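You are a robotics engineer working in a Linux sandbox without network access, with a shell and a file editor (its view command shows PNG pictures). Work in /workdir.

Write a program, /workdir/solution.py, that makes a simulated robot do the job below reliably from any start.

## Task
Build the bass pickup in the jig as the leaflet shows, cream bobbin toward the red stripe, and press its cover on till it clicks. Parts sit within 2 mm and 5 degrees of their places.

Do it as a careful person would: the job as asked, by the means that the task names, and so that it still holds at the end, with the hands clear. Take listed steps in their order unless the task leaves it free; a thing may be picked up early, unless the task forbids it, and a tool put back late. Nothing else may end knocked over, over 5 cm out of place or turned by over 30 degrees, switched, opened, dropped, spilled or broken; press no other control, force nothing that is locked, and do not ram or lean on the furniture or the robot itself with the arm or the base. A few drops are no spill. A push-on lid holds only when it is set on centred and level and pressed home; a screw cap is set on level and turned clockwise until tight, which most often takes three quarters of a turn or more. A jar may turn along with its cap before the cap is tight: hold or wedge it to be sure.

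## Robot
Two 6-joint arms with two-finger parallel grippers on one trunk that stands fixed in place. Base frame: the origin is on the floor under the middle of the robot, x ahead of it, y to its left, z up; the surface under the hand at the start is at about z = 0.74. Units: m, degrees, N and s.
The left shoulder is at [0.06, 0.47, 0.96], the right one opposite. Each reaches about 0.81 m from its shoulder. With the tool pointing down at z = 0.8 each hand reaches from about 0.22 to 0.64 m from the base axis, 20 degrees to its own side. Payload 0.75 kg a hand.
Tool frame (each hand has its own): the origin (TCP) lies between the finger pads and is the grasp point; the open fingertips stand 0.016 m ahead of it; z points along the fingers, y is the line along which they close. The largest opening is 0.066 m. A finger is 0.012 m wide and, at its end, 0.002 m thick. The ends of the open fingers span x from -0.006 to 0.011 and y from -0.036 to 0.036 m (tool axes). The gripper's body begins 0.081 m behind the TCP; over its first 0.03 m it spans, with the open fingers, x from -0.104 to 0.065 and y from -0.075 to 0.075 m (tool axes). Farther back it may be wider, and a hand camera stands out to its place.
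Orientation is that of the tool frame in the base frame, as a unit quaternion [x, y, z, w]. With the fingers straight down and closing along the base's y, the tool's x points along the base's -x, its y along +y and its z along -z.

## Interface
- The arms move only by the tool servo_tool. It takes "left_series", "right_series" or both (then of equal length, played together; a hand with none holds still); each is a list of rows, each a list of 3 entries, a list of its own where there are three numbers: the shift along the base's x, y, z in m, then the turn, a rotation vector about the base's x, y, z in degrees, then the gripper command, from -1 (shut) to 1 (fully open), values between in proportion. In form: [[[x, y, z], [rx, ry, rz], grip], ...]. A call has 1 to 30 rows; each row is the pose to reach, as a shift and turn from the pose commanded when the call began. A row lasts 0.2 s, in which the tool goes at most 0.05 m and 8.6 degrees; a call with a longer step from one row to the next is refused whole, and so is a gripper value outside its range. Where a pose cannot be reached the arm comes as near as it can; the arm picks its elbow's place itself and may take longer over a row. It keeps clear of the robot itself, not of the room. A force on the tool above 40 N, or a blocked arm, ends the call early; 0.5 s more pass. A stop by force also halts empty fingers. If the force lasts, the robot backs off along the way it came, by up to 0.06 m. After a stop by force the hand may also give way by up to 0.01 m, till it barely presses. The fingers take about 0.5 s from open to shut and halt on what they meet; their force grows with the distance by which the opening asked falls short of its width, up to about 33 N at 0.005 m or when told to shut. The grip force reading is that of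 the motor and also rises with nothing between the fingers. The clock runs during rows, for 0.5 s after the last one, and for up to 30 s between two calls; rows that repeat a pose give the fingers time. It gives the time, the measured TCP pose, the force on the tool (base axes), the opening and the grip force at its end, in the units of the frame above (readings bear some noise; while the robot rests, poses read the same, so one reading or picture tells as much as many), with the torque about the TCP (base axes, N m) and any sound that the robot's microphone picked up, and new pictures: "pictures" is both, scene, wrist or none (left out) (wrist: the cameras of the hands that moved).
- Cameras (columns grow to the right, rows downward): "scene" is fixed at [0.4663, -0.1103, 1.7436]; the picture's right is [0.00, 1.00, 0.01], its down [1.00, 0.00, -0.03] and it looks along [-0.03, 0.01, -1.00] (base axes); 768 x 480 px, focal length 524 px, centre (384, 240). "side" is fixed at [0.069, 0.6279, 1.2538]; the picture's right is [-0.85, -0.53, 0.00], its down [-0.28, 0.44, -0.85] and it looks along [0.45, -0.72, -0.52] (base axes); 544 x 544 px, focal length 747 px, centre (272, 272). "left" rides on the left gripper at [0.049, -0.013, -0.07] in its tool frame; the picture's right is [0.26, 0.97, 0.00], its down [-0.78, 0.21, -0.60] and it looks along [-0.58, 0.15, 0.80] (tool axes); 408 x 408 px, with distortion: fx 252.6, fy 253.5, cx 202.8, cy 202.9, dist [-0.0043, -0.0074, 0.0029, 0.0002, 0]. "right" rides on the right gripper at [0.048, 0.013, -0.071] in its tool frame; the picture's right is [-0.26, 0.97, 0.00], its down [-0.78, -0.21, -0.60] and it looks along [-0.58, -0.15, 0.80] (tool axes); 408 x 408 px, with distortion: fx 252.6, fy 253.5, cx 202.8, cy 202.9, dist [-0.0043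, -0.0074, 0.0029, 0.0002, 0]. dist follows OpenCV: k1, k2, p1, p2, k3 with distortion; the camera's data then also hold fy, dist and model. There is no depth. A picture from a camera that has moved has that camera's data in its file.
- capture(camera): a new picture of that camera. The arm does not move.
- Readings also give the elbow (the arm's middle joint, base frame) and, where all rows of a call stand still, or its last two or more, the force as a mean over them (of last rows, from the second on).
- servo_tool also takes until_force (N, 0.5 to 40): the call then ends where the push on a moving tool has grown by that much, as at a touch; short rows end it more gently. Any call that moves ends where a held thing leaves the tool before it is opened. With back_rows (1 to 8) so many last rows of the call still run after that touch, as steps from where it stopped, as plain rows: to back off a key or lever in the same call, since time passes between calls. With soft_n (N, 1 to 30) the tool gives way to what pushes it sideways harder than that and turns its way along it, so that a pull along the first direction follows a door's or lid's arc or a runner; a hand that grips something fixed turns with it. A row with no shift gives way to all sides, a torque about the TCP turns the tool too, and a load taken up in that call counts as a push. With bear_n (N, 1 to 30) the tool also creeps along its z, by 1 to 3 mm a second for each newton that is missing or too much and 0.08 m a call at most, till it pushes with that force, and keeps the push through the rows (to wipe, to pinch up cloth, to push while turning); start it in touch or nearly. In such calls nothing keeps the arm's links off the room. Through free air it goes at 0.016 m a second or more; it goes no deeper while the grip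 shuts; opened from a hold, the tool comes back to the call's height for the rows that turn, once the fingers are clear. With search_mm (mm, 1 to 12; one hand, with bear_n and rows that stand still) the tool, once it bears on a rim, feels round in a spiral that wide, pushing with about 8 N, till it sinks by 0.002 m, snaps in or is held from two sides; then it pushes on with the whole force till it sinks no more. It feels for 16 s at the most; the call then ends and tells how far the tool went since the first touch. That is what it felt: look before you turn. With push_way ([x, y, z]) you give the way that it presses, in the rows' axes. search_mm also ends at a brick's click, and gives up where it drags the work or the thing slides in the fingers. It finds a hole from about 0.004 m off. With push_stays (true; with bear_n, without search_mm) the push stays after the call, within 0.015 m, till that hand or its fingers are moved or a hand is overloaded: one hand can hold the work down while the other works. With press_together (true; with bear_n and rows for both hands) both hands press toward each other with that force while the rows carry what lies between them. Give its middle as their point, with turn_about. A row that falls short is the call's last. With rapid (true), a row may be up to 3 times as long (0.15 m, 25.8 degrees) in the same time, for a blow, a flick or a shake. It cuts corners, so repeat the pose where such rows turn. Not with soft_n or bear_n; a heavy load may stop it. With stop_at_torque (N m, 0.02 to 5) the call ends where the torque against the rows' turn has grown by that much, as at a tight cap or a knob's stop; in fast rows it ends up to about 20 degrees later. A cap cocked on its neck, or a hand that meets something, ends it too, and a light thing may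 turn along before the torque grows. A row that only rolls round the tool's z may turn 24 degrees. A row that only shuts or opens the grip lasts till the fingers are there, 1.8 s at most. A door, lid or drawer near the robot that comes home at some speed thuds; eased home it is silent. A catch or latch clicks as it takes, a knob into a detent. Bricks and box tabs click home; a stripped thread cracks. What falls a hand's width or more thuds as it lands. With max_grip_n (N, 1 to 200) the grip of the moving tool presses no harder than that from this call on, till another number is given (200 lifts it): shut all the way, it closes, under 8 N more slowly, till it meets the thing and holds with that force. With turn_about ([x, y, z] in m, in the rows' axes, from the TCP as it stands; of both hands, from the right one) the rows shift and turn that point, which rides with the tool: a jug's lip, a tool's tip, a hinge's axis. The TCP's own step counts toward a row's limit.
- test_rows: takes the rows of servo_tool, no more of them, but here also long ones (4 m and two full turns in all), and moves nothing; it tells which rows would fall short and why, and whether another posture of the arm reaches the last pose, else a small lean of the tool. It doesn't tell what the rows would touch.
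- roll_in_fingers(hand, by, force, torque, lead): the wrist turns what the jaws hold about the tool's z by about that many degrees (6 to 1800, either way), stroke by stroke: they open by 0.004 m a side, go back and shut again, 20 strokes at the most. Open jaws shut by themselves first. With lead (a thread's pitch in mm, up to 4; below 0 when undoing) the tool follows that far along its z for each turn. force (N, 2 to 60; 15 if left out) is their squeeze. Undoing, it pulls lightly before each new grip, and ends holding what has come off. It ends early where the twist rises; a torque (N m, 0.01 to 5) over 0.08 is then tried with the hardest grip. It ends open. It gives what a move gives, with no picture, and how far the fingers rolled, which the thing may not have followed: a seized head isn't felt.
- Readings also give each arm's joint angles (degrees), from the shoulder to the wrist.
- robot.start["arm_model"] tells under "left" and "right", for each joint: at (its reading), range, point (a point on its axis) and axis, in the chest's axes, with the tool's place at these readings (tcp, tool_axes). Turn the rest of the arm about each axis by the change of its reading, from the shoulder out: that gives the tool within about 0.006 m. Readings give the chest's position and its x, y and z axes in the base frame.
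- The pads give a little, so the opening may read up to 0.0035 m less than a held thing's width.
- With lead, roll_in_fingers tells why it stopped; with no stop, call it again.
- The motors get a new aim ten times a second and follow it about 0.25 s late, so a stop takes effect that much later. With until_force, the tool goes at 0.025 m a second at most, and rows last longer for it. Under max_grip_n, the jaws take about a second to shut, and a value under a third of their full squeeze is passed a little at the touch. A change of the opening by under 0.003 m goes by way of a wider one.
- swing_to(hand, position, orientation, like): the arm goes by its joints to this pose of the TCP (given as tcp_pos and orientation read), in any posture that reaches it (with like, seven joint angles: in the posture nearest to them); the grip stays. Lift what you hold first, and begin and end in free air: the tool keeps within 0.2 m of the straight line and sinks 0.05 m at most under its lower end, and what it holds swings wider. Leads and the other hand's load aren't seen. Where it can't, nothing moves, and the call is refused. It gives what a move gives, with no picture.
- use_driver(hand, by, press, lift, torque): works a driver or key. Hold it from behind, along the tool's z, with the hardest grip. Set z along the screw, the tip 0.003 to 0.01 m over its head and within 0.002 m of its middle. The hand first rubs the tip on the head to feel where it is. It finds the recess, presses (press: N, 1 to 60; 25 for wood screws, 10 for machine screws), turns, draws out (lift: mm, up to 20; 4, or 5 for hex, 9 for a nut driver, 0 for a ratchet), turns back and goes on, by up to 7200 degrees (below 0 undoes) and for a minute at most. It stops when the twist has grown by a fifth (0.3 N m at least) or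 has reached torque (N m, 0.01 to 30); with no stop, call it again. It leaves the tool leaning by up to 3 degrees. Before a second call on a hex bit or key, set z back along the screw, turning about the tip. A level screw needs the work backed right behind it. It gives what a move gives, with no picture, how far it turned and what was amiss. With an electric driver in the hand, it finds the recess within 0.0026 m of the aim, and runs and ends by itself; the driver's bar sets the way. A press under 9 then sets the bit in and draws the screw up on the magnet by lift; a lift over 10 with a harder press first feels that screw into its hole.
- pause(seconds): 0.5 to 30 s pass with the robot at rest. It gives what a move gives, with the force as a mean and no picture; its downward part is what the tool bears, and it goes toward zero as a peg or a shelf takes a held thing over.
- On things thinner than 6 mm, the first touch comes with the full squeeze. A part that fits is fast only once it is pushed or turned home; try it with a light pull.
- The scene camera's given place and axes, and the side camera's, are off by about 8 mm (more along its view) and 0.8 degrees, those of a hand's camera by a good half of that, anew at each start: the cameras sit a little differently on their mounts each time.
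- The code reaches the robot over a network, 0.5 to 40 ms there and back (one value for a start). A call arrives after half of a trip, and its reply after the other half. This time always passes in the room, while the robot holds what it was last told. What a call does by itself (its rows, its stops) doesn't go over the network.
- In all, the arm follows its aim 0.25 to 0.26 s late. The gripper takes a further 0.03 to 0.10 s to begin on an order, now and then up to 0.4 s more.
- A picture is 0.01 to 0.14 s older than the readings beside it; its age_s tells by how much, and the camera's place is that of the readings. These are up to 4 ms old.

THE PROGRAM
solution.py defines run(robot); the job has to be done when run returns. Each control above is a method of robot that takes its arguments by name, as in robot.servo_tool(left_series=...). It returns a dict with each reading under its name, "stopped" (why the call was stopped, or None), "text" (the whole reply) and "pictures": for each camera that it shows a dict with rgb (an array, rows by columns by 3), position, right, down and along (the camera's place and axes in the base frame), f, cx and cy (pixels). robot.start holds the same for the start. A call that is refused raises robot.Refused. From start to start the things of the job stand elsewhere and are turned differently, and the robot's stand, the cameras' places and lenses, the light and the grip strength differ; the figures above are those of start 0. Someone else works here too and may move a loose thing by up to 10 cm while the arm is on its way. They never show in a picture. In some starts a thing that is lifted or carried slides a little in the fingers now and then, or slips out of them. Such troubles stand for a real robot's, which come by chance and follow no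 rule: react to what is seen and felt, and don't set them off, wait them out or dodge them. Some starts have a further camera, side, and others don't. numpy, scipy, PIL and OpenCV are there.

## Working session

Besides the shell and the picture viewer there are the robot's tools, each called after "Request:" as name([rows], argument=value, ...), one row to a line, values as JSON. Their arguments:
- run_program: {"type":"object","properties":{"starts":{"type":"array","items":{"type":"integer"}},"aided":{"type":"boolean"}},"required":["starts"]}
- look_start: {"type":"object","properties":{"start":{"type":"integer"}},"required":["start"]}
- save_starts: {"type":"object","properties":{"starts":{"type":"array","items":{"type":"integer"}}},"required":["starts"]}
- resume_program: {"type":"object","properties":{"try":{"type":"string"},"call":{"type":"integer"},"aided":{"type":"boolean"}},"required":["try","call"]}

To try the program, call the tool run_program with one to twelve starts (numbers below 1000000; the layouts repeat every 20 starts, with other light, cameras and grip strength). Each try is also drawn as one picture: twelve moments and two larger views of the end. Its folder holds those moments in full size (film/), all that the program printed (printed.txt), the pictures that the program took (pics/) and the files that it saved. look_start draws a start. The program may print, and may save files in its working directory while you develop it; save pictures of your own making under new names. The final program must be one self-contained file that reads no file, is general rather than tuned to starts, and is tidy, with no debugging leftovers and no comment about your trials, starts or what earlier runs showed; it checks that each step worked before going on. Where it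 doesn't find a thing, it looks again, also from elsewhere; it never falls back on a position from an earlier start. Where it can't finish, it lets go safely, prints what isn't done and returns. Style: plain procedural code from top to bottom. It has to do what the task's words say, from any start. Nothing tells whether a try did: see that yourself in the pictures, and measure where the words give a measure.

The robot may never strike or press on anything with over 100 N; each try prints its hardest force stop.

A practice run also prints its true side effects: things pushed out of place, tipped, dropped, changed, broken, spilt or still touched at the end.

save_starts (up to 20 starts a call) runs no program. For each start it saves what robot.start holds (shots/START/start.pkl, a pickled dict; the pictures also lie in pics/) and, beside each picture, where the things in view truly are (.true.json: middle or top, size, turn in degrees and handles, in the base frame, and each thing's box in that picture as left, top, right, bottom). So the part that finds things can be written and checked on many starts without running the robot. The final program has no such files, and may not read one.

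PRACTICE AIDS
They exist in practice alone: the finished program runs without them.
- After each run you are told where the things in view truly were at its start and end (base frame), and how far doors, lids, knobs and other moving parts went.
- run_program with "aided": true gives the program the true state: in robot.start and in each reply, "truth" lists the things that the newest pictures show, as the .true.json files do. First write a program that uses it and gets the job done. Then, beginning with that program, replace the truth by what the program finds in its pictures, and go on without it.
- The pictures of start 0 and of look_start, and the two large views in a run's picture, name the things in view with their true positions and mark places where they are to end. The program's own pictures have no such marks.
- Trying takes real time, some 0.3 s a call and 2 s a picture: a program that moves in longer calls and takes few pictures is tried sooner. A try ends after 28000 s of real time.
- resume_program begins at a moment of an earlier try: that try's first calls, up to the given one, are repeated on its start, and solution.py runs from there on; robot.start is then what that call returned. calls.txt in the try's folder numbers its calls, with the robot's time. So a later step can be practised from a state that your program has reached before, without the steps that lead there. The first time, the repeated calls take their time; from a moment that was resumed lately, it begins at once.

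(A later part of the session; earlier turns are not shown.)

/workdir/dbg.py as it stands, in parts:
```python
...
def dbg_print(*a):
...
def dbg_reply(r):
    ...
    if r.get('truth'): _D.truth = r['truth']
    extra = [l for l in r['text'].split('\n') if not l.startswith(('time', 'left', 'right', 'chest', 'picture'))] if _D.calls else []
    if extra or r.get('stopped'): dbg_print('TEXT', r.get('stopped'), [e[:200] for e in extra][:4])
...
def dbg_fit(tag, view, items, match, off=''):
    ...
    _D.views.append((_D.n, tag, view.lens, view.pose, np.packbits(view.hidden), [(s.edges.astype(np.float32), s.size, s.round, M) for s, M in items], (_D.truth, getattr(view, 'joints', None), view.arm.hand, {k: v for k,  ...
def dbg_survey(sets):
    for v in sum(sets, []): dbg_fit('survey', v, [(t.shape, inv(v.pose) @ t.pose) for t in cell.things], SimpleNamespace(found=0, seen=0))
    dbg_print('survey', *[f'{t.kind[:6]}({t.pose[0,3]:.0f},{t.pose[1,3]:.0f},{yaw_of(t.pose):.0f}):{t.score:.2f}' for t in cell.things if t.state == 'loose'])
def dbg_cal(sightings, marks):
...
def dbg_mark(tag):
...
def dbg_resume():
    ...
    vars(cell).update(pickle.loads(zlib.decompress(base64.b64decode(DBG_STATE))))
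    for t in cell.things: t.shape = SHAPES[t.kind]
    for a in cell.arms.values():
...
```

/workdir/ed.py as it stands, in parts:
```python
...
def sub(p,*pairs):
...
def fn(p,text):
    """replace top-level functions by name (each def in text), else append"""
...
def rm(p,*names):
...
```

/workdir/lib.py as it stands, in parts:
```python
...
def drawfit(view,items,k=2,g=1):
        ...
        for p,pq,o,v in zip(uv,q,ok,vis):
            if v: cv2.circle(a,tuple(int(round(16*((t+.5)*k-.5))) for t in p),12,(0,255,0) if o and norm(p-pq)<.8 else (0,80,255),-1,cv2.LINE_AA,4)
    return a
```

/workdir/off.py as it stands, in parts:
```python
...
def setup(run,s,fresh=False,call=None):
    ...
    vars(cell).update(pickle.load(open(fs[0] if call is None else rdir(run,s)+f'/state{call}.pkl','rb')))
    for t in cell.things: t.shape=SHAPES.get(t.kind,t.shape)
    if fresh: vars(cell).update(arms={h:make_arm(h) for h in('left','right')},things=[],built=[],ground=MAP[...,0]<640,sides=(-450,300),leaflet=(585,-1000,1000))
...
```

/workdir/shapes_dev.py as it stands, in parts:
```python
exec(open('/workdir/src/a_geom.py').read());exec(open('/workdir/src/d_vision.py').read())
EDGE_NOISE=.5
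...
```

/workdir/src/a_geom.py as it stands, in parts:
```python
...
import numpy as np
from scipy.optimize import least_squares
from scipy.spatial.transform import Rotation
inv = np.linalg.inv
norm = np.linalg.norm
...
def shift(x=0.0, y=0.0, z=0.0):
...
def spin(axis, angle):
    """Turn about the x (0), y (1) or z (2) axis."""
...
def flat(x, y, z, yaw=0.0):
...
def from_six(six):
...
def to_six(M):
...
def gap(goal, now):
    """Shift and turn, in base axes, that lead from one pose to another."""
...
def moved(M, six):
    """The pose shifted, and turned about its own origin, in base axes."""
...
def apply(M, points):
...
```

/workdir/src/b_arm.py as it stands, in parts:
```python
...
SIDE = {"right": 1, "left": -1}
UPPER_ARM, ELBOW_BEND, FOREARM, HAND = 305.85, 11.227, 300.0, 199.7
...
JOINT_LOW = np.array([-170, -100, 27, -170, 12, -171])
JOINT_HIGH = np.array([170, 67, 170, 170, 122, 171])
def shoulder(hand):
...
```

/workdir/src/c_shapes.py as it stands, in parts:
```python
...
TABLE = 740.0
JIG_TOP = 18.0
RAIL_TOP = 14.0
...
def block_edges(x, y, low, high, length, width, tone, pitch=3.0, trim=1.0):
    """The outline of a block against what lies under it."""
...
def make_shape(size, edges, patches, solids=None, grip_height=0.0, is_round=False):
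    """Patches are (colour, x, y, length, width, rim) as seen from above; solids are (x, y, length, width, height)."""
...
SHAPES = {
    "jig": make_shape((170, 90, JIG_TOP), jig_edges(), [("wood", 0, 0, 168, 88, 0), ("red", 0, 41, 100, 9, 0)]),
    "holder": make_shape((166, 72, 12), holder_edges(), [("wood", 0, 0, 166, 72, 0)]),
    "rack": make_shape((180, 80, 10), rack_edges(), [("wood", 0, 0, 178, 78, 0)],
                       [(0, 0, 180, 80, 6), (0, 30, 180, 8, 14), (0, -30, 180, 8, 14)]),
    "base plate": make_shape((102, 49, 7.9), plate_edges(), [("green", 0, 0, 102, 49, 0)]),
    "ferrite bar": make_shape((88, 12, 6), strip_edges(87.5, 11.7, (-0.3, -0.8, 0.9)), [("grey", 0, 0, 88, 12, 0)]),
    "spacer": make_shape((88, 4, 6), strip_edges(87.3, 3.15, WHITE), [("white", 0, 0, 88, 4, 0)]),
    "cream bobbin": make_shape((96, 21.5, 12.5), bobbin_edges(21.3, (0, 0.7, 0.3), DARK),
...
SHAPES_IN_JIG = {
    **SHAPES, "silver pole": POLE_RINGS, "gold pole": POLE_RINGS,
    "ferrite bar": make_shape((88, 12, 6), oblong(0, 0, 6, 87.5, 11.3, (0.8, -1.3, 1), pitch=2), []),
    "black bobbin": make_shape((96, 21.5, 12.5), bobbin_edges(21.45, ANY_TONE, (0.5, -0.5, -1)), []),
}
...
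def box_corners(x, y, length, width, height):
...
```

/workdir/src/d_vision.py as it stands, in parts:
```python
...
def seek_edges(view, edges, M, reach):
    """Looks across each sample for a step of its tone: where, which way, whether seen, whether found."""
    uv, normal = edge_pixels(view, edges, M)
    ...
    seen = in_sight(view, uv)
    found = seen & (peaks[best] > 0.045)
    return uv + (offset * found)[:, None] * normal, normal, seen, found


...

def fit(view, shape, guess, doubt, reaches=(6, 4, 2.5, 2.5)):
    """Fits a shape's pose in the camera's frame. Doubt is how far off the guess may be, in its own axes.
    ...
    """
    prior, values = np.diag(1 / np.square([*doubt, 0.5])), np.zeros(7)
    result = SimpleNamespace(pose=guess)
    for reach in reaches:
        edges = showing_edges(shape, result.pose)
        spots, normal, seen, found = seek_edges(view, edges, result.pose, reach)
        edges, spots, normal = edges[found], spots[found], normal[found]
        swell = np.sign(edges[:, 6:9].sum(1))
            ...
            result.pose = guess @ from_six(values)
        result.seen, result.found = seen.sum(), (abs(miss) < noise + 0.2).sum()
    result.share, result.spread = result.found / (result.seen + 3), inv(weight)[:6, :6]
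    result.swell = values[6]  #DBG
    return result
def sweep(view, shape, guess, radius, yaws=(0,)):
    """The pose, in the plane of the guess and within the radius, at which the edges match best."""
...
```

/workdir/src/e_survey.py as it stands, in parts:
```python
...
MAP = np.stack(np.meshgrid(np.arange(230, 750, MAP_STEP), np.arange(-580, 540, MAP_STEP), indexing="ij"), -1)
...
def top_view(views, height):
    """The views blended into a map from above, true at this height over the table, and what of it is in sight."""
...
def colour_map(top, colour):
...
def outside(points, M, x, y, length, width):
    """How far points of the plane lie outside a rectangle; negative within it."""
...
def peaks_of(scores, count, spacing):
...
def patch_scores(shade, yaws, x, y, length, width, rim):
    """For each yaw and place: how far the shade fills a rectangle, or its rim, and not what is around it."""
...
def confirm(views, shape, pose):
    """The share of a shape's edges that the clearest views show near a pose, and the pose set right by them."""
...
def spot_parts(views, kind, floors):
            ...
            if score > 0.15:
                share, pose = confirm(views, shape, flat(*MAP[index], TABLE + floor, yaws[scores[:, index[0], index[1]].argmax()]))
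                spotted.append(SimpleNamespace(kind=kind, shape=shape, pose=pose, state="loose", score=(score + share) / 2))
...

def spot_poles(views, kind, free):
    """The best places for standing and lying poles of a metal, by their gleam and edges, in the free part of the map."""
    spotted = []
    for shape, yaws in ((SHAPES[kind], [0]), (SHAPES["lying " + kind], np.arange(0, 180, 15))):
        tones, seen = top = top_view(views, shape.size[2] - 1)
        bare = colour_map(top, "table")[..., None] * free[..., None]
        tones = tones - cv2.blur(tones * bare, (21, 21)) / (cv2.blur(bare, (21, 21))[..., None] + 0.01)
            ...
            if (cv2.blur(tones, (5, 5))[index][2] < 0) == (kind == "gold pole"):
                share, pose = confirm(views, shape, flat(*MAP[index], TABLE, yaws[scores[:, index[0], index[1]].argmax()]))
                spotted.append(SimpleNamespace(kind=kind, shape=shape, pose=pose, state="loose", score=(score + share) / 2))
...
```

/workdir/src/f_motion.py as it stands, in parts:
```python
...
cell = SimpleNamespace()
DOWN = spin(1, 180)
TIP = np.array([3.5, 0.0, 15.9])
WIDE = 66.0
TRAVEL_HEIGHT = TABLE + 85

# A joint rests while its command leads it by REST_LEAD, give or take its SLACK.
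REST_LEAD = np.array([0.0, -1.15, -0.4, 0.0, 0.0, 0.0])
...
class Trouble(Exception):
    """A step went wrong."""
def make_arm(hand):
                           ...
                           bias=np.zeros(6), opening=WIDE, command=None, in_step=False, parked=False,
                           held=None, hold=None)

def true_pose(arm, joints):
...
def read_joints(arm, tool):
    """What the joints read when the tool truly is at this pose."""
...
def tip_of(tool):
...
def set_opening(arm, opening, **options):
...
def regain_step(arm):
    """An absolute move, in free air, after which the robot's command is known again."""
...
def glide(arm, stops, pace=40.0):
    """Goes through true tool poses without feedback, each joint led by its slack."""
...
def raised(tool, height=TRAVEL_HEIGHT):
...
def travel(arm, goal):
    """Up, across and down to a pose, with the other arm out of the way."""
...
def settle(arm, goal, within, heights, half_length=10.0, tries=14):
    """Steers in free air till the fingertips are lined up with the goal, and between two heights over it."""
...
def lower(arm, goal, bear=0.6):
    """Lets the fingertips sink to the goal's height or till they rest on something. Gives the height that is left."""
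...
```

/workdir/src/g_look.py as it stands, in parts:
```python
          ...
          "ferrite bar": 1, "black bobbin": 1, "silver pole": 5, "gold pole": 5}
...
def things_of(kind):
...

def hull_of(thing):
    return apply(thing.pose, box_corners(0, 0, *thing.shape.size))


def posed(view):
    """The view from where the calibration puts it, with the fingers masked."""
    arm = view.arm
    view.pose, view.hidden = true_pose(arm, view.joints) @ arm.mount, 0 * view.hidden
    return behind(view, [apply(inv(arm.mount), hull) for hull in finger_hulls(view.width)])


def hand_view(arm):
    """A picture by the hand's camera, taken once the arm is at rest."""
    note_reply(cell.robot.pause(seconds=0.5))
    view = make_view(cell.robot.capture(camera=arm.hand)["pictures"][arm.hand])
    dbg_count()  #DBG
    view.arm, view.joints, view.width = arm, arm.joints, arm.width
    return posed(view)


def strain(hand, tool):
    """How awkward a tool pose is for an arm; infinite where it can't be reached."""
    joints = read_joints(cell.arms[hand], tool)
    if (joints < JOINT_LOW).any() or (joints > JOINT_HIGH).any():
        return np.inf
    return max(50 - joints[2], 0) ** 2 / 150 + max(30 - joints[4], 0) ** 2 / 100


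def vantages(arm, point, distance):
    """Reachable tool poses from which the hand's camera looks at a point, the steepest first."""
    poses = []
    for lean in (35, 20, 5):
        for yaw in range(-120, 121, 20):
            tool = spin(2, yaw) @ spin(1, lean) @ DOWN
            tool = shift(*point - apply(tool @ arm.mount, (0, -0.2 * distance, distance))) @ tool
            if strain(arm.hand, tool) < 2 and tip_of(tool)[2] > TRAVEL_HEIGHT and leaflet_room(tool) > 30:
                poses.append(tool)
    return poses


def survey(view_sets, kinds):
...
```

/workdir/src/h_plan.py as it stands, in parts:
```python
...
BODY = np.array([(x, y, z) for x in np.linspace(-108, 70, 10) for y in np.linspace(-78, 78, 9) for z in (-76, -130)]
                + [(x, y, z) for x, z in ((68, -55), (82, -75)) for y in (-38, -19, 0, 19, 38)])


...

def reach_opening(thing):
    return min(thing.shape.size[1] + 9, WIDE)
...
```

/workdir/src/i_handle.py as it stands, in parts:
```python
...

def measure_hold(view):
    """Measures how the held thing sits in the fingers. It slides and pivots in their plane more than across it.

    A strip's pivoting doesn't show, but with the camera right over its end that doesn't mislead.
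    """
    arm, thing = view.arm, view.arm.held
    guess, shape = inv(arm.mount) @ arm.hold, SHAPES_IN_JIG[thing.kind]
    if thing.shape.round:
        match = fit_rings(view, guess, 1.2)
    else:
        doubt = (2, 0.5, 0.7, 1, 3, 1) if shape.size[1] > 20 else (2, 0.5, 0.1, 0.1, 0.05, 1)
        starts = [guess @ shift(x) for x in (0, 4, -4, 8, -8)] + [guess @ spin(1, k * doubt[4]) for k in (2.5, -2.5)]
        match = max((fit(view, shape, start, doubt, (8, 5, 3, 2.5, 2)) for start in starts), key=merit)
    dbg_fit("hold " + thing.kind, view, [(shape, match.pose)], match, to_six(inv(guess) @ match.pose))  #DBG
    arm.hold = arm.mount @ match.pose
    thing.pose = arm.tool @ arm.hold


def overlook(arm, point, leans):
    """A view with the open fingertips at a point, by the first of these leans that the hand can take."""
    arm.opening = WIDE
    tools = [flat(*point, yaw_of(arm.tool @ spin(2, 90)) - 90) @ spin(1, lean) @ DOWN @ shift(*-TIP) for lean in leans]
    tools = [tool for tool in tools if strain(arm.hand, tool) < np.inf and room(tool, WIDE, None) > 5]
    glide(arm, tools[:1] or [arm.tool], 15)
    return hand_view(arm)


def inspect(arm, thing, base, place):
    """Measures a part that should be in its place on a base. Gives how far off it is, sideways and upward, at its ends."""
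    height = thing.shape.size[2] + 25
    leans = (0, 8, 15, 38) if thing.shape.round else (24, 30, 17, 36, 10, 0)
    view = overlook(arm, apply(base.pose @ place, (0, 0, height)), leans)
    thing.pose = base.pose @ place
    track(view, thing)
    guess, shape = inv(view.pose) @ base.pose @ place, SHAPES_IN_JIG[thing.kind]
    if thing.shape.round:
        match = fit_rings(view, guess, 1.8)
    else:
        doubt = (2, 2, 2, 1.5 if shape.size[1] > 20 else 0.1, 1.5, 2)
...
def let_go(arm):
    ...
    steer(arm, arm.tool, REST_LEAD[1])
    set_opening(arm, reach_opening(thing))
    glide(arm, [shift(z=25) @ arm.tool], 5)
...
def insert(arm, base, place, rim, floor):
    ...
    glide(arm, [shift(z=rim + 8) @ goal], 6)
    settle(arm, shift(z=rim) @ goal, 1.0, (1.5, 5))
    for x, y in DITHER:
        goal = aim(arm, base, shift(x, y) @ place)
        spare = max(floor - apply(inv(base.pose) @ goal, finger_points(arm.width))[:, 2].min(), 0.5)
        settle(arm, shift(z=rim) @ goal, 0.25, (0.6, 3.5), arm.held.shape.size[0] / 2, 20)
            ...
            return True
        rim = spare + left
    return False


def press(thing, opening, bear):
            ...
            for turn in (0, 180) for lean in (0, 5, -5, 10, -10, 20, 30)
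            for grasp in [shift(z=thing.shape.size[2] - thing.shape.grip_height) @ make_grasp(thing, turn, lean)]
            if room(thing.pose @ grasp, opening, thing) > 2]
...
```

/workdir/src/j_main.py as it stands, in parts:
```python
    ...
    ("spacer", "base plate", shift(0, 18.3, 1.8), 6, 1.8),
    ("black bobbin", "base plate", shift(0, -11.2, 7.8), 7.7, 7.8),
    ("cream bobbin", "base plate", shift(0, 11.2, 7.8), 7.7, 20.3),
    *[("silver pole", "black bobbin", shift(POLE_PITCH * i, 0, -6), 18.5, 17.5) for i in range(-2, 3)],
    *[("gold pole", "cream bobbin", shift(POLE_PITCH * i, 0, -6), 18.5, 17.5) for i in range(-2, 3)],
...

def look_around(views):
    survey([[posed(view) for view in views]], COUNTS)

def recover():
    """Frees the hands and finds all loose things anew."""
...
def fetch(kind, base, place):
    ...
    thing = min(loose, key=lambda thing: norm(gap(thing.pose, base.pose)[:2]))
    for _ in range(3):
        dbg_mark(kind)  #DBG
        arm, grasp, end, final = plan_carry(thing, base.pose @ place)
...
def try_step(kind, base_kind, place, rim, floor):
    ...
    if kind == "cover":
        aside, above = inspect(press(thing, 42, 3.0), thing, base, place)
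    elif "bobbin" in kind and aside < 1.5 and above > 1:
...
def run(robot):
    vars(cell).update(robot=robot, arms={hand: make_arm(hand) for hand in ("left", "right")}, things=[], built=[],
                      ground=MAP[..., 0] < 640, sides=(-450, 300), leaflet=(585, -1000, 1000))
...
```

```bash
cd /workdir && cat > e.py <<'E'
from ed import *
sub('a_geom','import least_squares','import least_squares, linprog')
# shapes
fn('c_shapes','''
def strip_edges(length, width, height, tone):
    """A side that faces the camera may be lit or shaded, so its lower edge is the less sure."""
    edges = (block_edges(0, 0, 0, height, length, width, tone, 2)[1::2]
             + block_edges(0, 0, 0, height, length, width, tone, width / 5.5)[::2])
    for side in edges[2:4]:
        side[:, 11] = 0.6
    return edges
''')
sub('c_shapes','strip_edges(87.5, 11.7,','strip_edges(87.5, 11.7, 6,','make_shape((88, 4, 6), strip_edges(87.3, 3.15,','make_shape((88, 3.8, 6), strip_edges(87.3, 3.15, 6,',
'''("red", 0, 41, 100, 9, 0)]),''','''("red", 0, 41, 100, 9, 0)],
                      [(0, 0, 170, 90, JIG_TOP), (-55, 0, 5, 40, 21.8), (55, 0, 5, 40, 21.8)]
                      + [(x, y, 20, 5, 21.8) for x in (-40, 40) for y in (-28.7, 28.7)]),''',
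'''[("green", 0, 0, 102, 49, 0)]),''','''[("green", 0, 0, 102, 49, 0)],
                             [(0, 0, 102, 49, 1.8), (-44.2, 0, 8.8, 44, 7.9), (44.2, 0, 8.8, 44, 7.9)]),''')
# vision
sub('d_vision','where, which way, whether seen, whether found."""','where, which way, whether seen, how strong."""',
'''    found = seen & (peaks[best] > 0.045)
    return uv + (offset * found)[:, None] * normal, normal, seen, found''','''    return uv + offset[:, None] * normal, normal, seen, peaks[best] * seen''',
'''        spots, normal, seen, found = seek_edges(view, edges, result.pose, reach)
''','''        spots, normal, seen, strength = seek_edges(view, edges, result.pose, reach)
        found = strength > 0.045
''','''        result.seen, result.found = seen.sum(), (abs(miss) < noise + 0.2).sum()
    result.share, result.spread = result.found / (result.seen + 3), inv(weight)[:6, :6]
''','''    met = strength[found][abs(miss) < noise + 0.2]
    result.seen, result.found, result.spread = seen.sum(), len(met), inv(weight)[:6, :6]
    result.share, result.merit = len(met) / (result.seen + 3), np.tanh(met / 0.15).sum() / (result.seen + 3)
''')
sub('lib.py','if o and norm','if o>.045 and norm')
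sub('e_survey','''def spot_poles(views, kind, free):
    """The best places for standing and lying poles of a metal, by their gleam and edges, in the free part of the map."""
    spotted = []
    for shape, yaws in ((SHAPES[kind], [0]), (SHAPES["lying " + kind], np.arange(0, 180, 15))):
        tones, seen = top = top_view(views, shape.size[2] - 1)
        bare = colour_map(top, "table")[..., None] * free[..., None]''','''def spot_poles(views, kind, floor, free):
    """The best places for standing and lying poles of a metal, by their gleam and edges, in the free part of the map."""
    spotted = []
    for shape, yaws in ((SHAPES[kind], [0]), (SHAPES["lying " + kind], np.arange(0, 180, 15))):
        tones, seen = top = top_view(views, floor + shape.size[2] - 1)
        bare = (np.maximum(colour_map(top, "table"), floor > 0) * free)[..., None]''',
'flat(*MAP[index], TABLE, yaws','flat(*MAP[index], TABLE + floor, yaws')
fn('e_survey','''
def spot_parts(views, kind, floor, free):
    """The best places for a kind of thing, by its colours and edges, at this height in the free part of the map."""
    shape, spotted = SHAPES[kind], []
    yaws = np.arange(0, 360, 6) if kind == "jig" else np.arange(0, 180, 3 if kind == "spacer" else 5)
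    top = top_view(views, floor + shape.size[2])
    scores = np.mean([patch_scores(colour_map(top, colour), yaws, *patch) for colour, *patch in shape.patches], 0)
    for index, score in peaks_of(scores.max(0) * free, 3, 22):
        if score > 0.15:
            share, pose = confirm(views, shape, flat(*MAP[index], TABLE + floor, yaws[scores[:, index[0], index[1]].argmax()]))
            spotted.append(SimpleNamespace(kind=kind, shape=shape, pose=pose, state="loose", score=(score + share) / 2))
    return spotted
''')
fn('g_look','''
def hull_of(thing):
    return apply(thing.pose, box_corners(0, 0, *thing.shape.size))


def heights_at(points, things, margin=0.0):
    """The height over the table of the tallest of these things within a margin of each point."""
    heights = np.zeros(points.shape[:-1])
    for thing in things:
        for *outline, height in thing.shape.solids:
            near = outside(points[..., :2], thing.pose, *outline) < margin
            heights[near] = np.maximum(heights[near], thing.pose[2, 3] + height - TABLE)
    return heights


def strain(hand, tool):
    """How awkward a tool pose is for an arm; infinite where it can't be reached, or meets the robot's chest."""
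    if tool[2, 2] > -0.6:
        return np.inf
    joints = read_joints(cell.arms[hand], tool)
    if (joints < JOINT_LOW).any() or (joints > JOINT_HIGH).any() or apply(tool, BODY)[:, 0].min() < CHEST_FRONT:
        return np.inf
    return max(50 - joints[2], 0) ** 2 / 150 + max(30 - joints[4], 0) ** 2 / 100


def floors_for(kind, anywhere):
    """A map of the heights at which a thing of this kind may rest, -1 where it can't."""
    floors = np.where(cell.ground, 0, -1)
    for thing in sorted(cell.things, key=lambda thing: hull_of(thing)[:, 2].max()):
        near = outside(MAP, thing.pose, 0, 0, *thing.shape.size[:2]) < (3 if SHAPES[kind].round or anywhere else 8)
        if thing.kind == "rack":
            floors[near] = RAIL_TOP
        elif not anywhere:
            floors[near] = -1
        elif thing.state != "loose" and not thing.shape.round:
            floors[near] = 2 * round((hull_of(thing)[:, 2].max() - TABLE) / 2)
    return floors


def survey(view_sets, kinds, anywhere=False):
    """Finds anew the loose things of these kinds. The views of a set agree well enough to be blended."""
    cell.things = [thing for thing in cell.things if thing.state != "loose" or thing.kind not in kinds]
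    for kind in (kind for kind in kinds if len(things_of(kind)) < COUNTS[kind]):
        floors, spot = floors_for(kind, anywhere and kind != "rack"), spot_poles if SHAPES[kind].round else spot_parts
        spotted = [thing for views in view_sets for floor in np.unique(floors[floors >= 0])
                   for thing in spot(views, kind, floor, floors == floor)]
        for thing in spotted:
            thing.score -= 0.1 * sum(shape is thing.shape and norm(place - thing.pose[:3, 3]) < 12 for shape, place in cell.misses)
        for thing in sorted(spotted, key=lambda thing: -thing.score):
            alone = all(outside(thing.pose[:2, 3], other.pose, 0, 0, *other.shape.size[:2]) > 9 for other in things_of(kind))
            if thing.score > 0.35 and alone and len(things_of(kind)) < COUNTS[kind]:
                cell.things.append(thing)
    dbg_survey(view_sets, kinds)  #DBG
''')
sub('dbg.py','def dbg_survey(sets):','def dbg_survey(sets, kinds):',"if t.state == 'loose'])","if t.state == 'loose' and t.kind in kinds])","{t.kind[:6]}(","{'' if t.shape is SHAPES[t.kind] else 'L'}{t.kind[:4]}{t.pose[2,3]-TABLE:.0f}(",
 "    for t in cell.things: t.shape = SHAPES[t.kind]","    for t in cell.things: t.shape = SHAPES['lying ' + t.kind] if t.shape.size[2] != SHAPES[t.kind].size[2] else SHAPES[t.kind]",
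 "if not l.startswith(('time', 'left', 'right', 'chest', 'picture'))]","if not l.startswith(('time', 'left_', 'right_', 'chest', 'picture'))]")
sub('f_motion','TRAVEL_HEIGHT = TABLE + 85\n','TRAVEL_HEIGHT = TABLE + 85\nCHEST_FRONT = 175.0\n','held=None, hold=None)','held=None, hold=None, span=None)')
fn('f_motion','''
def carrying_height(arm, goal):
    """The height of the fingertips at which the hand and what it holds clear all that is on the way."""
    body = np.vstack([BODY, TIP, apply(arm.hold, box_corners(0, 0, *arm.held.shape.size))])
    way = [true_pose(arm, joints) for joints in np.linspace(arm.joints, read_joints(arm, goal), 16)]
    points = np.array([apply(tool, body) - (0, 0, tip_of(tool)[2]) for tool in way])
    others = [thing for thing in cell.things if thing is not arm.held]
    return TABLE + 15 + (np.maximum(heights_at(points, others, 35), 20) - points[..., 2]).max()


def cross(arm, goal):
    height = carrying_height(arm, goal) if arm.held else TRAVEL_HEIGHT
    stops = [raised(arm.tool, height)] if tip_of(arm.tool)[2] < height - 3 else []
    if not arm.in_step:
        glide(arm, stops)
        regain_step(arm)
        stops = []
    if tip_of(goal)[2] < height - 3:
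        stops.append(raised(goal, height))
    glide(arm, [stop for stop in stops for _ in range(2)] + [goal])
''')
fn('i_handle','''
def resting(thing, pose):
    """The pose in which a thing would rest at this place, on whatever is under it."""
    length, width, _ = thing.shape.size
    under = np.array([(x, y, 0) for x in np.linspace(-0.5, 0.5, 35) * length for y in np.linspace(-0.5, 0.5, 13) * width])
    supports = [other for other in cell.things if other.state in ("fixed", "built") or other.kind == "rack"]
    for _ in range(2):
        points = apply(pose, under)
        plane = np.c_[points[:, :2] - pose[:2, 3], np.ones(len(under))]
        a, b, z = linprog((0, 0, 1), -plane, -heights_at(points, supports), bounds=[(-0.7, 0.7)] * 2 + [(0, None)]).x
        tilt = np.degrees(np.arctan(np.hypot(a, b))) * np.array([b, -a]) / (np.hypot(a, b) + 1e-9)
        pose = moved(levelled(pose, TABLE + z), (0, 0, 0, *tilt, 0))
    return pose


def locate(view, thing):
    """Measures a loose thing near where it's thought to be."""
    shape = thing.shape
    if shape.round:
        best = fit(view, shape, sweep(view, shape, inv(view.pose) @ thing.pose, 10), (4, 4, 0.1, 0.01, 0.01, 0.01), (6, 6))
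        best.pose, best.share = fit_rings(view, best.pose, 0.6).pose, best.share + 0.15
    else:
        best = seek_part(view, thing, shape)
        if best.share < 0.75 and shape is SHAPES[thing.kind] is not SHAPES_IN_JIG[thing.kind]:
            best = max(best, seek_part(view, thing, SHAPES_IN_JIG[thing.kind]), key=lambda match: match.share)
    dbg_fit("locate " + thing.kind, view, [(shape, best.pose)], best, to_six(inv(thing.pose) @ view.pose @ best.pose))  #DBG
    if best.share < 0.48:
        cell.misses.append((shape, thing.pose[:3, 3]))
        raise Trouble(f"the {thing.kind} isn't where it was")
    thing.pose = view.pose @ best.pose


def seek_part(view, thing, shape):
    """The best fit of a loose part near its last pose: resting on what is known, or else tilted freely."""
    matches = []
    for x, y in ((0, 0), (0, 0), (8, 0), (-8, 0), (0, 8), (0, -8)):
        start = resting(thing, thing.pose @ shift(x, y)) if matches else thing.pose
        guess = sweep(view, shape, inv(view.pose) @ start, 12, np.linspace(-6, 6, 5))
        matches.append(fit(view, shape, inv(view.pose) @ resting(thing, view.pose @ guess), RESTING))
        matches.append(fit(view, shape, guess, (4, 4, 4, 8 if shape.size[1] > 20 else 0.2, 8, 4), (10, 8, 5, 3, 2.5)))
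        matches[-1].share -= 0.12
        if matches[-2].share > 0.75:
            break
    return max(matches, key=lambda match: match.share)


def measure_hold(view, fresh=False):
    """Measures how the held thing sits in the fingers. Once gripped, it can slide and pivot only in their plane."""
    arm, thing = view.arm, view.arm.held
    guess = inv(arm.mount) @ arm.hold
    shape = thing.shape if thing.kind == "ferrite bar" else SHAPES_IN_JIG[thing.kind]
    reaches, wide = (8, 5, 3, 2.5, 2), shape.size[1] > 20
    if thing.shape.round:
        match = fit_rings(view, guess, 1.2)
    elif fresh:
        squared = guess @ shift(z=shape.size[2] / 2) @ spin(0, np.degrees(np.arctan(arm.hold[1, 2] / arm.hold[1, 1]))) @ shift(z=-shape.size[2] / 2)
        doubt = (1, 0.7, 1, 3, 3, 1) if wide else (1, 0.5, 0.1, 0.1, 0.05, 1)
        match = max((fit(view, shape, start, doubt, reaches) for start in (guess, squared)), key=merit)
    else:
        starts = [guess @ shift(x, 0, z) @ spin(1, pitch) for x, z, pitch in (
            (0, 0, 0), (4, 0, 0), (-4, 0, 0), (0, -5, 0), (0, 0, 7), (0, 0, -7))]
        doubt = (2, 0.3, 2, 1, 3, 0.3) if wide else (2, 0.02, 2, 0.1, 1.5, 0.02)
        match = max((fit(view, shape, start, doubt, reaches) for start in starts), key=merit)
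    dbg_fit("hold " + thing.kind, view, [(shape, match.pose)], match, to_six(inv(guess) @ match.pose))  #DBG
    arm.hold = arm.mount @ match.pose
    thing.pose = arm.tool @ arm.hold


def merit(match):
    return match.merit


def check_grip(arm):
    if not -2.3 < arm.width + 1 - arm.span < 1 + 0.17 * arm.span:
        raise Trouble(f"the {arm.held.kind} isn't between the fingers")


def pick(arm, thing, grasp):
    arm.opening = WIDE
    travel(arm, thing.pose @ shift(z=40) @ grasp.pose)
    locate(hand_view(arm), thing)
    goal, top = thing.pose @ grasp.pose, thing.shape.size[2] - thing.shape.grip_height
    arm.opening = grasp.span + LEEWAY
    glide(arm, [thing.pose @ shift(z=top + 7) @ grasp.pose @ shift(z=-grasp.back)], 10)
    settle(arm, thing.pose @ shift(z=top) @ grasp.pose @ shift(z=-grasp.back), 1.5, (-1, 8))
    glide(arm, [thing.pose @ shift(z=4) @ grasp.pose], 4)
    if thing.kind == "base plate":
        lower(arm, shift(z=-1.5) @ goal, 0.2)
    else:
        settle(arm, goal, 0.5 if thing.shape.round else 0.8, (-1.3, 1.0) if thing.shape.grip_height > 1 else (-0.3, 1.8))
    set_opening(arm, 0, max_grip_n=SQUEEZE)
    arm.held, arm.hold, arm.span, thing.state = thing, inv(arm.tool) @ thing.pose, grasp.span, "held"
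    dbg_print("gripped", arm.width, cell.reply[arm.hand + "_grasp_force"], to_six(grasp.pose @ arm.hold))  #DBG
    arm.hold[1, 3] = inv(grasp.pose)[1, 3]
    check_grip(arm)
    glide(arm, [shift(z=15) @ arm.tool], 5)
    if thing.shape is SHAPES[thing.kind]:
        view = hand_view(arm)
        check_grip(arm)
        measure_hold(view, fresh=True)
''')
sub('i_handle','set_opening(arm, reach_opening(thing))','set_opening(arm, arm.span + LEEWAY)','@ make_grasp(thing, turn, lean)]','@ make_grasp(thing, turn, lean).pose]',
'''        rim = spare + left
''','''        rim = spare + left
        settle(arm, shift(z=rim) @ goal, 1.0, (1, 4))
''')
E
python e.py; python - <<'E'
s=open('/workdir/src/h_plan.py').read()
i=s.index('def reach_opening')
s=s[:i]+'''def make_grasp(thing, turn, lean, cost=0.0, along=0.0, roll=0.0):
    """A way to hold a thing: the tool's pose in its frame, and the span between the fingers.

    Lean lifts the camera over the thing. Roll is about its length, and needs an approach from farther back.
    """
    height = (thing.shape.size[2] / 2 + 0.5 if roll else thing.shape.grip_height) + 5 * abs(np.sin(np.radians(lean)))
    pose = shift(along, 0, height) @ spin(2, turn) @ spin(0, roll) @ spin(1, lean) @ DOWN @ shift(*-TIP)
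    return SimpleNamespace(pose=pose, span=thing.shape.size[1], back=abs(roll) / 2, cost=cost, passing=False)


def grasps_of(thing):
    """All the ways to hold a thing, the best first. After trouble, chance has a say, so that other ways are tried."""
    if thing.shape.round:
        grasps = [make_grasp(thing, turn, lean, abs(lean - 10) / 15)
                  for turn in range(0, 360, 15) for lean in (-15, 0, 10, 20, 27, 33, 38)]
    elif "pole" in thing.kind:
        grasps = [make_grasp(thing, turn, lean, abs(lean) / 30) for turn in (0, 180) for lean in (-42, -20, 0, 15, 27, 38)]
    else:
        best = {"base plate": 0, "spacer": 3, "ferrite bar": 3, "cover": 7}.get(thing.kind, 12)
        grasps = [make_grasp(thing, turn, lean, abs(lean - best) / (6 + best) + abs(along) / 8 + abs(roll) / 2, along, roll)
                  for turn in (0, 180) for lean in (-20, -10, 0, 3, 7, 12, 18, 24, 29, 34) for along in (0, -10, 10, -20, 20)
                  for roll in ((0, -10, 10, -19, 19) if "bobbin" in thing.kind else (0,))]
    if thing.kind == "cover":
        grasps += [SimpleNamespace(pose=shift(y=y) @ grasp.pose, span=4.4, back=0, cost=grasp.cost + 5, passing=True)
                   for grasp in grasps for y in (-22, 22)]
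    for grasp in grasps:
        grasp.cost += cell.chance.uniform(0, 1.5 * max(cell.troubles - 1, 0))
    return sorted(grasps, key=lambda grasp: grasp.cost)


def grasp_cost(arm, thing, pose, grasp):
    tool = pose @ grasp.pose
    cost = strain(arm.hand, tool)
    if cost < np.inf:
        clear = room(tool, grasp.span + LEEWAY, thing)
        cost = max(cost, strain(arm.hand, raised(tool))) + 6 / clear if clear > 1 else np.inf
    return cost


def either_way(thing, pose):
    return [pose @ spin(2, turn) for turn in range(0, 360, 15 if thing.shape.round else 180)]


def pickups(thing, pose):
    """The ways to pick a thing up at a pose, the cheapest first, each as (cost, arm, grasp)."""
    ways = [(grasp.cost + grasp_cost(arm, thing, pose, grasp), arm, grasp)
            for grasp in grasps_of(thing) for arm in cell.arms.values()]
    return sorted((way for way in ways if way[0] < np.inf), key=lambda way: way[0])


def best_carry(thing, ways, ends):
    """The cheapest of these pickups that can take a thing to one of the ends: (cost, arm, grasp, end)."""
    best = (np.inf, None, None, None)
    for cost, arm, grasp in ways:
        for end in ends if cost < best[0] else []:
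            if cost + strain(arm.hand, end @ grasp.pose) < best[0]:
                best = min(best, (cost + grasp_cost(arm, thing, end, grasp), arm, grasp, end), key=lambda way: way[0])
    return best


def resting_places(thing, count):
    """Unlike free places on the table, first those that are roomy and that both arms reach."""
    places, (length, width, _) = [], thing.shape.size
    rim = np.array([(x, y, 0) for x in np.linspace(-length / 2, length / 2, 9) for y in (-width / 2, 0, width / 2)])
    spots = MAP[30:130:5, ::5][cell.ground[30:130:5, ::5]]
    farthest = np.max([norm(spots - shoulder(hand)[:2], axis=1) for hand in SIDE], 0)
    for yaw in (0,) if thing.shape.round else range(0, 180, 30):
        points = spots[:, None] + apply(spin(2, yaw), rim)[:, :2]
        margins = [points[..., 0] - 262, points[..., 1] - cell.sides[0] - 10, cell.sides[1] - 10 - points[..., 1]]
        margins += [outside(points, other.pose, 0, 0, *other.shape.size[:2]) for other in cell.things if other is not thing]
        places += [(40 / min(clear, 45) + np.clip(far - 560, 0, 150) / 25, *spot, yaw)
                   for spot, far, clear in zip(spots, farthest, np.min(margins, (0, 2))) if clear > 8]
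    chosen = []
    for _, *place in sorted(places):
        if len(chosen) < count and all(norm(np.subtract(place, other)) > 25 for other in chosen):
            chosen.append(place)
    return [flat(x, y, TABLE, yaw) for x, y, yaw in chosen]


def plan_carry(thing, ends):
    """The next carry toward one of the ends, straight there or to a resting place: (arm, grasp, where to, whether final)."""
    ways = pickups(thing, thing.pose)
    best = (*best_carry(thing, [way for way in ways if not way[2].passing], ends), True)
    for i, place in enumerate(resting_places(thing, 40) if ways and best[0] > max(12, ways[0][0] + 6) else []):
        if i < 5 or best[0] == np.inf:
            cost, *way = best_carry(thing, ways, either_way(thing, place))
            if cost + 5 < best[0]:
                cost += 5 + best_carry(thing, [way for way in pickups(thing, place) if not way[2].passing], ends)[0]
                best = min(best, (cost, *way, False), key=lambda way: way[0])
    if best[0] == np.inf:
        raise Trouble(f"no hand can get at the {thing.kind}")
    dbg_print("plan", thing.kind, round(best[0], 1), best[1].hand, to_six(best[2].pose @ DOWN).round(), to_six(best[3]).round(), best[4])  #DBG
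    return best[1:]


'''
s=s.replace('''for y in (-38, -19, 0, 19, 38)])
''','''for y in (-38, -19, 0, 19, 38)] + [(0, 0, -HAND)])
LEEWAY = 9.0
''')
open('/workdir/src/h_plan.py','w').write(s)
from ed import *
fn('j_main','''
def recover(kind):
    """Frees the hands and looks for the things of a kind anew."""
    for arm in cell.arms.values():
        if arm.held and arm.width > 1.5:
            places = [end for place in resting_places(arm.held, 30) for end in either_way(arm.held, place)]
            grasp = SimpleNamespace(pose=inv(arm.hold), span=arm.span)
            place = best_carry(arm.held, [(0, arm, grasp)], places)[3]
            if place is not None:
                set_down(arm, place)
        if arm.held:
            let_go(arm)
    survey([overviews()], ("rack", kind), anywhere=True)


def stood_up(thing):
    """Poses in which a lying pole stands on either end at a free place, upright or near enough to right itself."""
    return [place @ flat(0, 0, 12, yaw) @ spin(1, pitch) @ shift(z=-4.75)
            for place in resting_places(thing, 4) for yaw in range(0, 360, 15) for pitch in (80, -80)]


def fetch(kind, base, place):
    """Picks up a loose thing so that it can go into its place, passing it by the table if need be: (arm, its place)."""
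    loose = [thing for thing in things_of(kind) if thing.state == "loose"]
    if not loose:
        raise Trouble(f"no loose {kind} is in sight")
    thing = min(loose, key=lambda thing: norm(gap(thing.pose, base.pose)[:2]))
    for _ in range(5):
        dbg_mark(kind)  #DBG
        upright = thing.shape is SHAPES[kind]
        arm, grasp, end, final = plan_carry(thing, either_way(thing, base.pose @ place) if upright else stood_up(thing))
        pick(arm, thing, grasp)
        if final and upright:
            return arm, inv(base.pose) @ end
        set_down(arm, end)
        if final:
            thing.shape, thing.pose = SHAPES[kind], flat(*apply(thing.pose, (0, 0, 4.75))[:2], TABLE)
    raise Trouble(f"the {kind} can't be brought to the jig")
''')
rm('j_main','look_around')
sub('j_main','look_around(views)','survey([views], COUNTS)','built=[],','built=[], misses=[], troubles=0, chance=np.random.default_rng(0),',
 'for _ in range(3):\n            try:','for cell.troubles in range(4):\n            try:','recover()','recover(step[0])',
 '-11.2, 7.8), 7.7, 7.8','-11.2, 8.3), 7.2, 8.3',' 11.2, 7.8), 7.7, 20.3',' 11.2, 8.3), 7.2, 20.8','press(thing, 42, 3.0)','press(thing, 42, 1.5)')
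s=open('/workdir/src/j_main.py').read().replace('0, -6), 18.5','0, -6.5), 19');open('/workdir/src/j_main.py','w').write(s)
sub('off.py',"    for t in cell.things: t.shape=SHAPES.get(t.kind,t.shape)","    for t in cell.things: t.shape=SHAPES['lying '+t.kind] if t.shape.size[2]!=SHAPES[t.kind].size[2] else SHAPES[t.kind]\n    vars(cell).update(misses=[],troubles=0,chance=np.random.default_rng(0))")
E
cat > t49.py <<'E'
from off import *
import lib,time
lib.dbg_fit=lambda tag,v,it,m,off:print('  ',tag,m.found,m.seen,off,'%.2f'%m.swell)
for s in (1,11,13):
    V=setup(24,s);last=None
    for n,v in V.items():
        if re.match('hold (spacer|ferr)',v.tag):
            arm=v.arm;fresh=not V[n-1].tag.startswith('track')
            if fresh: arm.hold=arm.mount@v.items[0][1];arm.held=things_of(v.tag[5:])[0];print(s,n);k=0
            k+=1
            if k<4: measure_hold(v,fresh)
E
python t49.py
```

```text
1 95
   hold ferrite bar 37 47 [-0.45  0.13 -0.   -0.25  0.    0.13] 0.40
   hold ferrite bar 27 49 [ 0.15 -0.   -1.08  0.    0.85  0.  ] -0.26
1 102
   hold spacer 42 42 [ 0.03  0.03 -0.   -0.   -0.   -0.04] -0.82
   hold spacer 41 41 [-0.02 -0.    1.9  -0.   -4.84  0.  ] -0.66
1 109
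   hold spacer 38 42 [ 0.04  0.01 -0.   -0.01 -0.   -0.12] -0.93
   hold spacer 42 42 [-0.02 -0.   -0.46 -0.    0.45  0.  ] -0.75
11 91
   hold ferrite bar 51 57 [-1.5   0.   -0.    0.18 -0.   -0.15] 0.36
   hold ferrite bar 22 55 [ 1.16  0.   -0.97 -0.    0.58  0.  ] 0.13
11 98
   hold spacer 40 40 [ 0.04  0.03 -0.    0.11 -0.   -0.06] -0.74
   hold spacer 40 40 [ 0.08 -0.    2.04 -0.   -5.03  0.  ] -0.56
   hold spacer 41 41 [-0.14 -0.   -2.39 -0.    0.75  0.  ] -0.53
11 119
   hold spacer 39 40 [ 0.03  0.02 -0.    0.24 -0.   -0.12] -0.78
   hold spacer 40 40 [ 0.   -0.   -0.77 -0.    0.36  0.  ] -0.61
13 86
   hold ferrite bar 50 59 [-0.1   0.02  0.01  0.06 -0.   -0.13] 0.33
   hold ferrite bar 33 59 [-0.18  0.   -0.04 -0.   -0.51  0.  ] 0.36
13 93
   hold spacer 42 42 [ 0.03 -0.01 -0.   -0.   -0.   -0.12] -0.62
   hold spacer 43 43 [-0.04 -0.   -0.69  0.    0.67  0.  ] -0.49
   hold spacer 44 44 [ 0.23 -0.   -1.45  0.   -0.62 -0.  ] -0.38
13 112
   hold spacer 41 41 [ 0.02  0.   -0.   -0.   -0.   -0.06] -0.56
   hold spacer 41 41 [ 0.02 -0.    0.04 -0.   -0.18 -0.  ] -0.50
```

```bash
cd /workdir && cat > e.py <<'E'
from ed import *
sub('d_vision','def fit(view, shape, guess, doubt, reaches=(6, 4, 2.5, 2.5)):','def fit(view, shape, guess, doubt, reaches=(6, 4, 2.5, 2.5), start=(0,) * 6):',
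'np.zeros(7)\n    result = SimpleNamespace(pose=guess)','np.r_[start, 0.0]\n    result = SimpleNamespace(pose=guess @ from_six(values))',
'    result.seen, result.found, result.spread = seen.sum(), len(met), inv(weight)[:6, :6]','    result.seen, result.found, result.off, result.spread = seen.sum(), len(met), values[:6], inv(weight)[:6, :6]')
fn('i_handle','''
def measure_hold(view):
    """Measures how a thing sits in the fingers just after the pick. A rolled grasp may have squared it to the pads."""
    arm, shape = view.arm, view.arm.held.shape
    guess = inv(arm.mount) @ arm.hold
    if shape.round:
        match = fit_rings(view, guess, 1.2)
    else:
        middle = shift(z=shape.size[2] / 2)
        squared = guess @ middle @ spin(0, np.degrees(np.arctan(arm.hold[1, 2] / arm.hold[1, 1]))) @ inv(middle)
        doubt = (1, 0.7, 1, 3, 3, 1) if shape.size[1] > 20 else (1, 0.5, 0.1, 0.1, 0.05, 1)
        match = max((fit(view, shape, start, doubt, (8, 5, 3, 2.5, 2)) for start in (guess, squared)), key=merit)
    dbg_fit("fresh " + arm.held.kind, view, [(shape, match.pose)], match, to_six(inv(guess) @ match.pose))  #DBG
    arm.hold = arm.mount @ match.pose


def measure_slide(view):
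    """Measures how far the held thing has slid or pivoted in the fingers' plane since it was last measured.

    The depth of a narrow thing shows only faintly, so there a small change of depth isn't believed.
    """
    arm, thing = view.arm, view.arm.held
    guess, shape = inv(arm.mount) @ arm.hold, SHAPES_IN_JIG[thing.kind]
    if thing.shape.round:
        doubt, reaches = (0.3, 0.3, 3, 0.01, 0.01, 0.01), (2, 1.5, 1.5)
        starts = [(x, y, z, 0, 0, 0) for x in (0, -0.7, 0.7) for y in (0, -0.7, 0.7) for z in (0, -4, -8)]
    else:
        doubt, reaches = (2, 0.3, 2, 1, 3, 0.3) if shape.size[1] > 20 else (2, 0.02, 2, 0.1, 1.5, 0.02), (5, 3, 2.5, 2)
        starts = [(x, 0, z, 0, pitch, 0) for x, z, pitch in ((0, 0, 0), (3, 0, 0), (-3, 0, 0), (0, -5, 0), (0, 0, 6), (0, 0, -6))]
    match = max((fit(view, shape, guess, doubt, reaches, start) for start in starts),
                key=lambda match: match.merit - 0.006 * norm(match.off))
    dbg_print("   slide", match.off)  #DBG
    if shape.size[1] < 20 and match.off[2] > -2.3:
        match = fit(view, shape, guess, (2, 0.5, 0.05, *doubt[3:]), reaches[1:], match.off * (1, 1, 0, 1, 1, 1))
    dbg_fit("hold " + thing.kind, view, [(shape, match.pose)], match, match.off)  #DBG
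    arm.hold = arm.mount @ match.pose
    thing.pose = arm.tool @ arm.hold
''')
sub('i_handle','measure_hold(view, fresh=True)','measure_hold(view)','    measure_hold(view)\n    track','    measure_slide(view)\n    track',
'''        rim = spare + left
        settle(arm, shift(z=rim) @ goal, 1.0, (1, 4))
''','''        rim = max(rim, spare + left)
''','''    settle(arm, shift(z=rim) @ goal, 1.0, (1.5, 5))
    for x, y in DITHER:
''','''    for x, y in DITHER:
        settle(arm, shift(z=rim) @ goal, 1.0, (1.5, 5))
''')
E
python e.py; sed -i 's/if k<4: measure_hold(v,fresh)/if k<4: (measure_hold if fresh else measure_slide)(v)/; s/^lib.dbg_fit=/lib.dbg_print=lambda *a:print(*a,end="")\nlib.dbg_fit=/; s/(spacer|ferr)/(spacer|ferr|silv)/' t49.py; python t49.py | grep hold; python build.py 17
```

```text
   slide [ 0.52 -0.    0.82  0.   -0.45  0.  ]   hold ferrite bar 45 47 [ 0.45 -0.16 -0.    0.   -0.33  0.  ] -0.22
   slide [-0.   -0.   -0.03 -0.   -0.2   0.  ]   hold spacer 42 42 [-0.   -0.01 -0.   -0.   -0.3  -0.  ] -0.79
   slide [ 0.03 -0.    0.02 -0.   -0.15  0.  ]   hold spacer 42 42 [ 0.02 -0.03 -0.   -0.01 -0.28  0.  ] -0.88
   slide [ 0.01 -0.02 -0.07  0.   -0.    0.  ]   hold silver pole 11 14 [ 0.04 -0.04  0.    0.   -0.    0.  ] 0.00
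   slide [ 0.04 -0.02  0.15  0.    0.    0.  ]   hold silver pole 13 13 [-0.   -0.04  0.    0.   -0.    0.  ] 0.00
   slide [ 0.05 -0.04 -0.02  0.    0.    0.  ]   hold silver pole 10 11 [ 0.12 -0.05  0.    0.   -0.    0.  ] 0.00
   slide [ 0.02 -0.16  0.21  0.    0.    0.  ]   hold silver pole 11 17 [ 0.02 -0.16  0.    0.    0.    0.  ] 0.00
   slide [ 0.04  0.09 -0.26 -0.    0.   -0.  ]   hold silver pole 12 18 [ 0.03  0.08 -0.   -0.   -0.   -0.  ] 0.00
   slide [ 1.53 -0.    0.1   0.    0.16  0.  ]   hold ferrite bar 54 54 [ 1.52 -0.03 -0.    0.    0.12  0.  ] -0.35
   slide [ 0.01 -0.   -0.07 -0.   -0.09  0.  ]   hold spacer 40 40 [ 0.02 -0.   -0.   -0.   -0.21  0.  ] -0.71
   slide [ 0.13  0.   -1.22 -0.   -1.63 -0.  ]   hold spacer 40 40 [ 0.34  0.22 -0.   -0.   -1.6  -0.  ] -0.67
   slide [ 0.04 -0.   -0.2  -0.   -0.32 -0.  ]   hold spacer 40 40 [ 0.06  0.02 -0.   -0.   -0.44 -0.  ] -0.76
   slide [ 0.02  0.03  0.28 -0.    0.   -0.  ]   hold silver pole 10 15 [-0.03  0.04  0.   -0.    0.   -0.  ] 0.00
   slide [ 0.13 -0.03 -0.4  -0.    0.   -0.  ]   hold silver pole 12 12 [ 0.21 -0.2  -0.    0.    0.    0.  ] 0.00
   slide [-0.   -0.03  1.52  0.   -0.    0.  ]   hold silver pole 9 14 [-0.    0.09  0.   -0.    0.    0.  ] 0.00
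   slide [ 0.21  0.    0.99 -0.01 -1.16  0.  ]   hold ferrite bar 52 58 [ 0.07 -0.03 -0.    0.    0.31  0.  ] -0.30
   slide [ 0.01 -0.   -0.08 -0.   -0.02  0.  ]   hold spacer 42 42 [ 0.02  0.   -0.   -0.   -0.1   0.  ] -0.61
   slide [ 0.25  0.   -1.1  -0.   -1.25 -0.  ]   hold spacer 42 42 [ 0.28  0.18 -0.   -0.   -1.25 -0.  ] -0.54
   slide [ 0.02 -0.    0.05 -0.   -0.2  -0.  ]   hold spacer 41 41 [ 0.03 -0.02 -0.   -0.   -0.28 -0.  ] -0.51
   slide [-0.04  0.06 -0.07 -0.   -0.    0.  ]   hold silver pole 14 22 [-0.03  0.11 -0.   -0.   -0.    0.  ] 0.00
   slide [-0.02 -0.05 -0.07  0.   -0.   -0.  ]   hold silver pole 17 22 [ 0.   -0.06 -0.    0.   -0.   -0.  ] 0.00
   slide [ 0.03  0.01  0.41 -0.    0.    0.  ]   hold silver pole 10 16 [ 0.01 -0.03  0.    0.    0.    0.  ] 0.00
   slide [-0.09 -0.05 -0.24  0.   -0.   -0.  ]   hold silver pole 13 17 [-0.14  0.04 -0.    0.    0.    0.  ] 0.00
```

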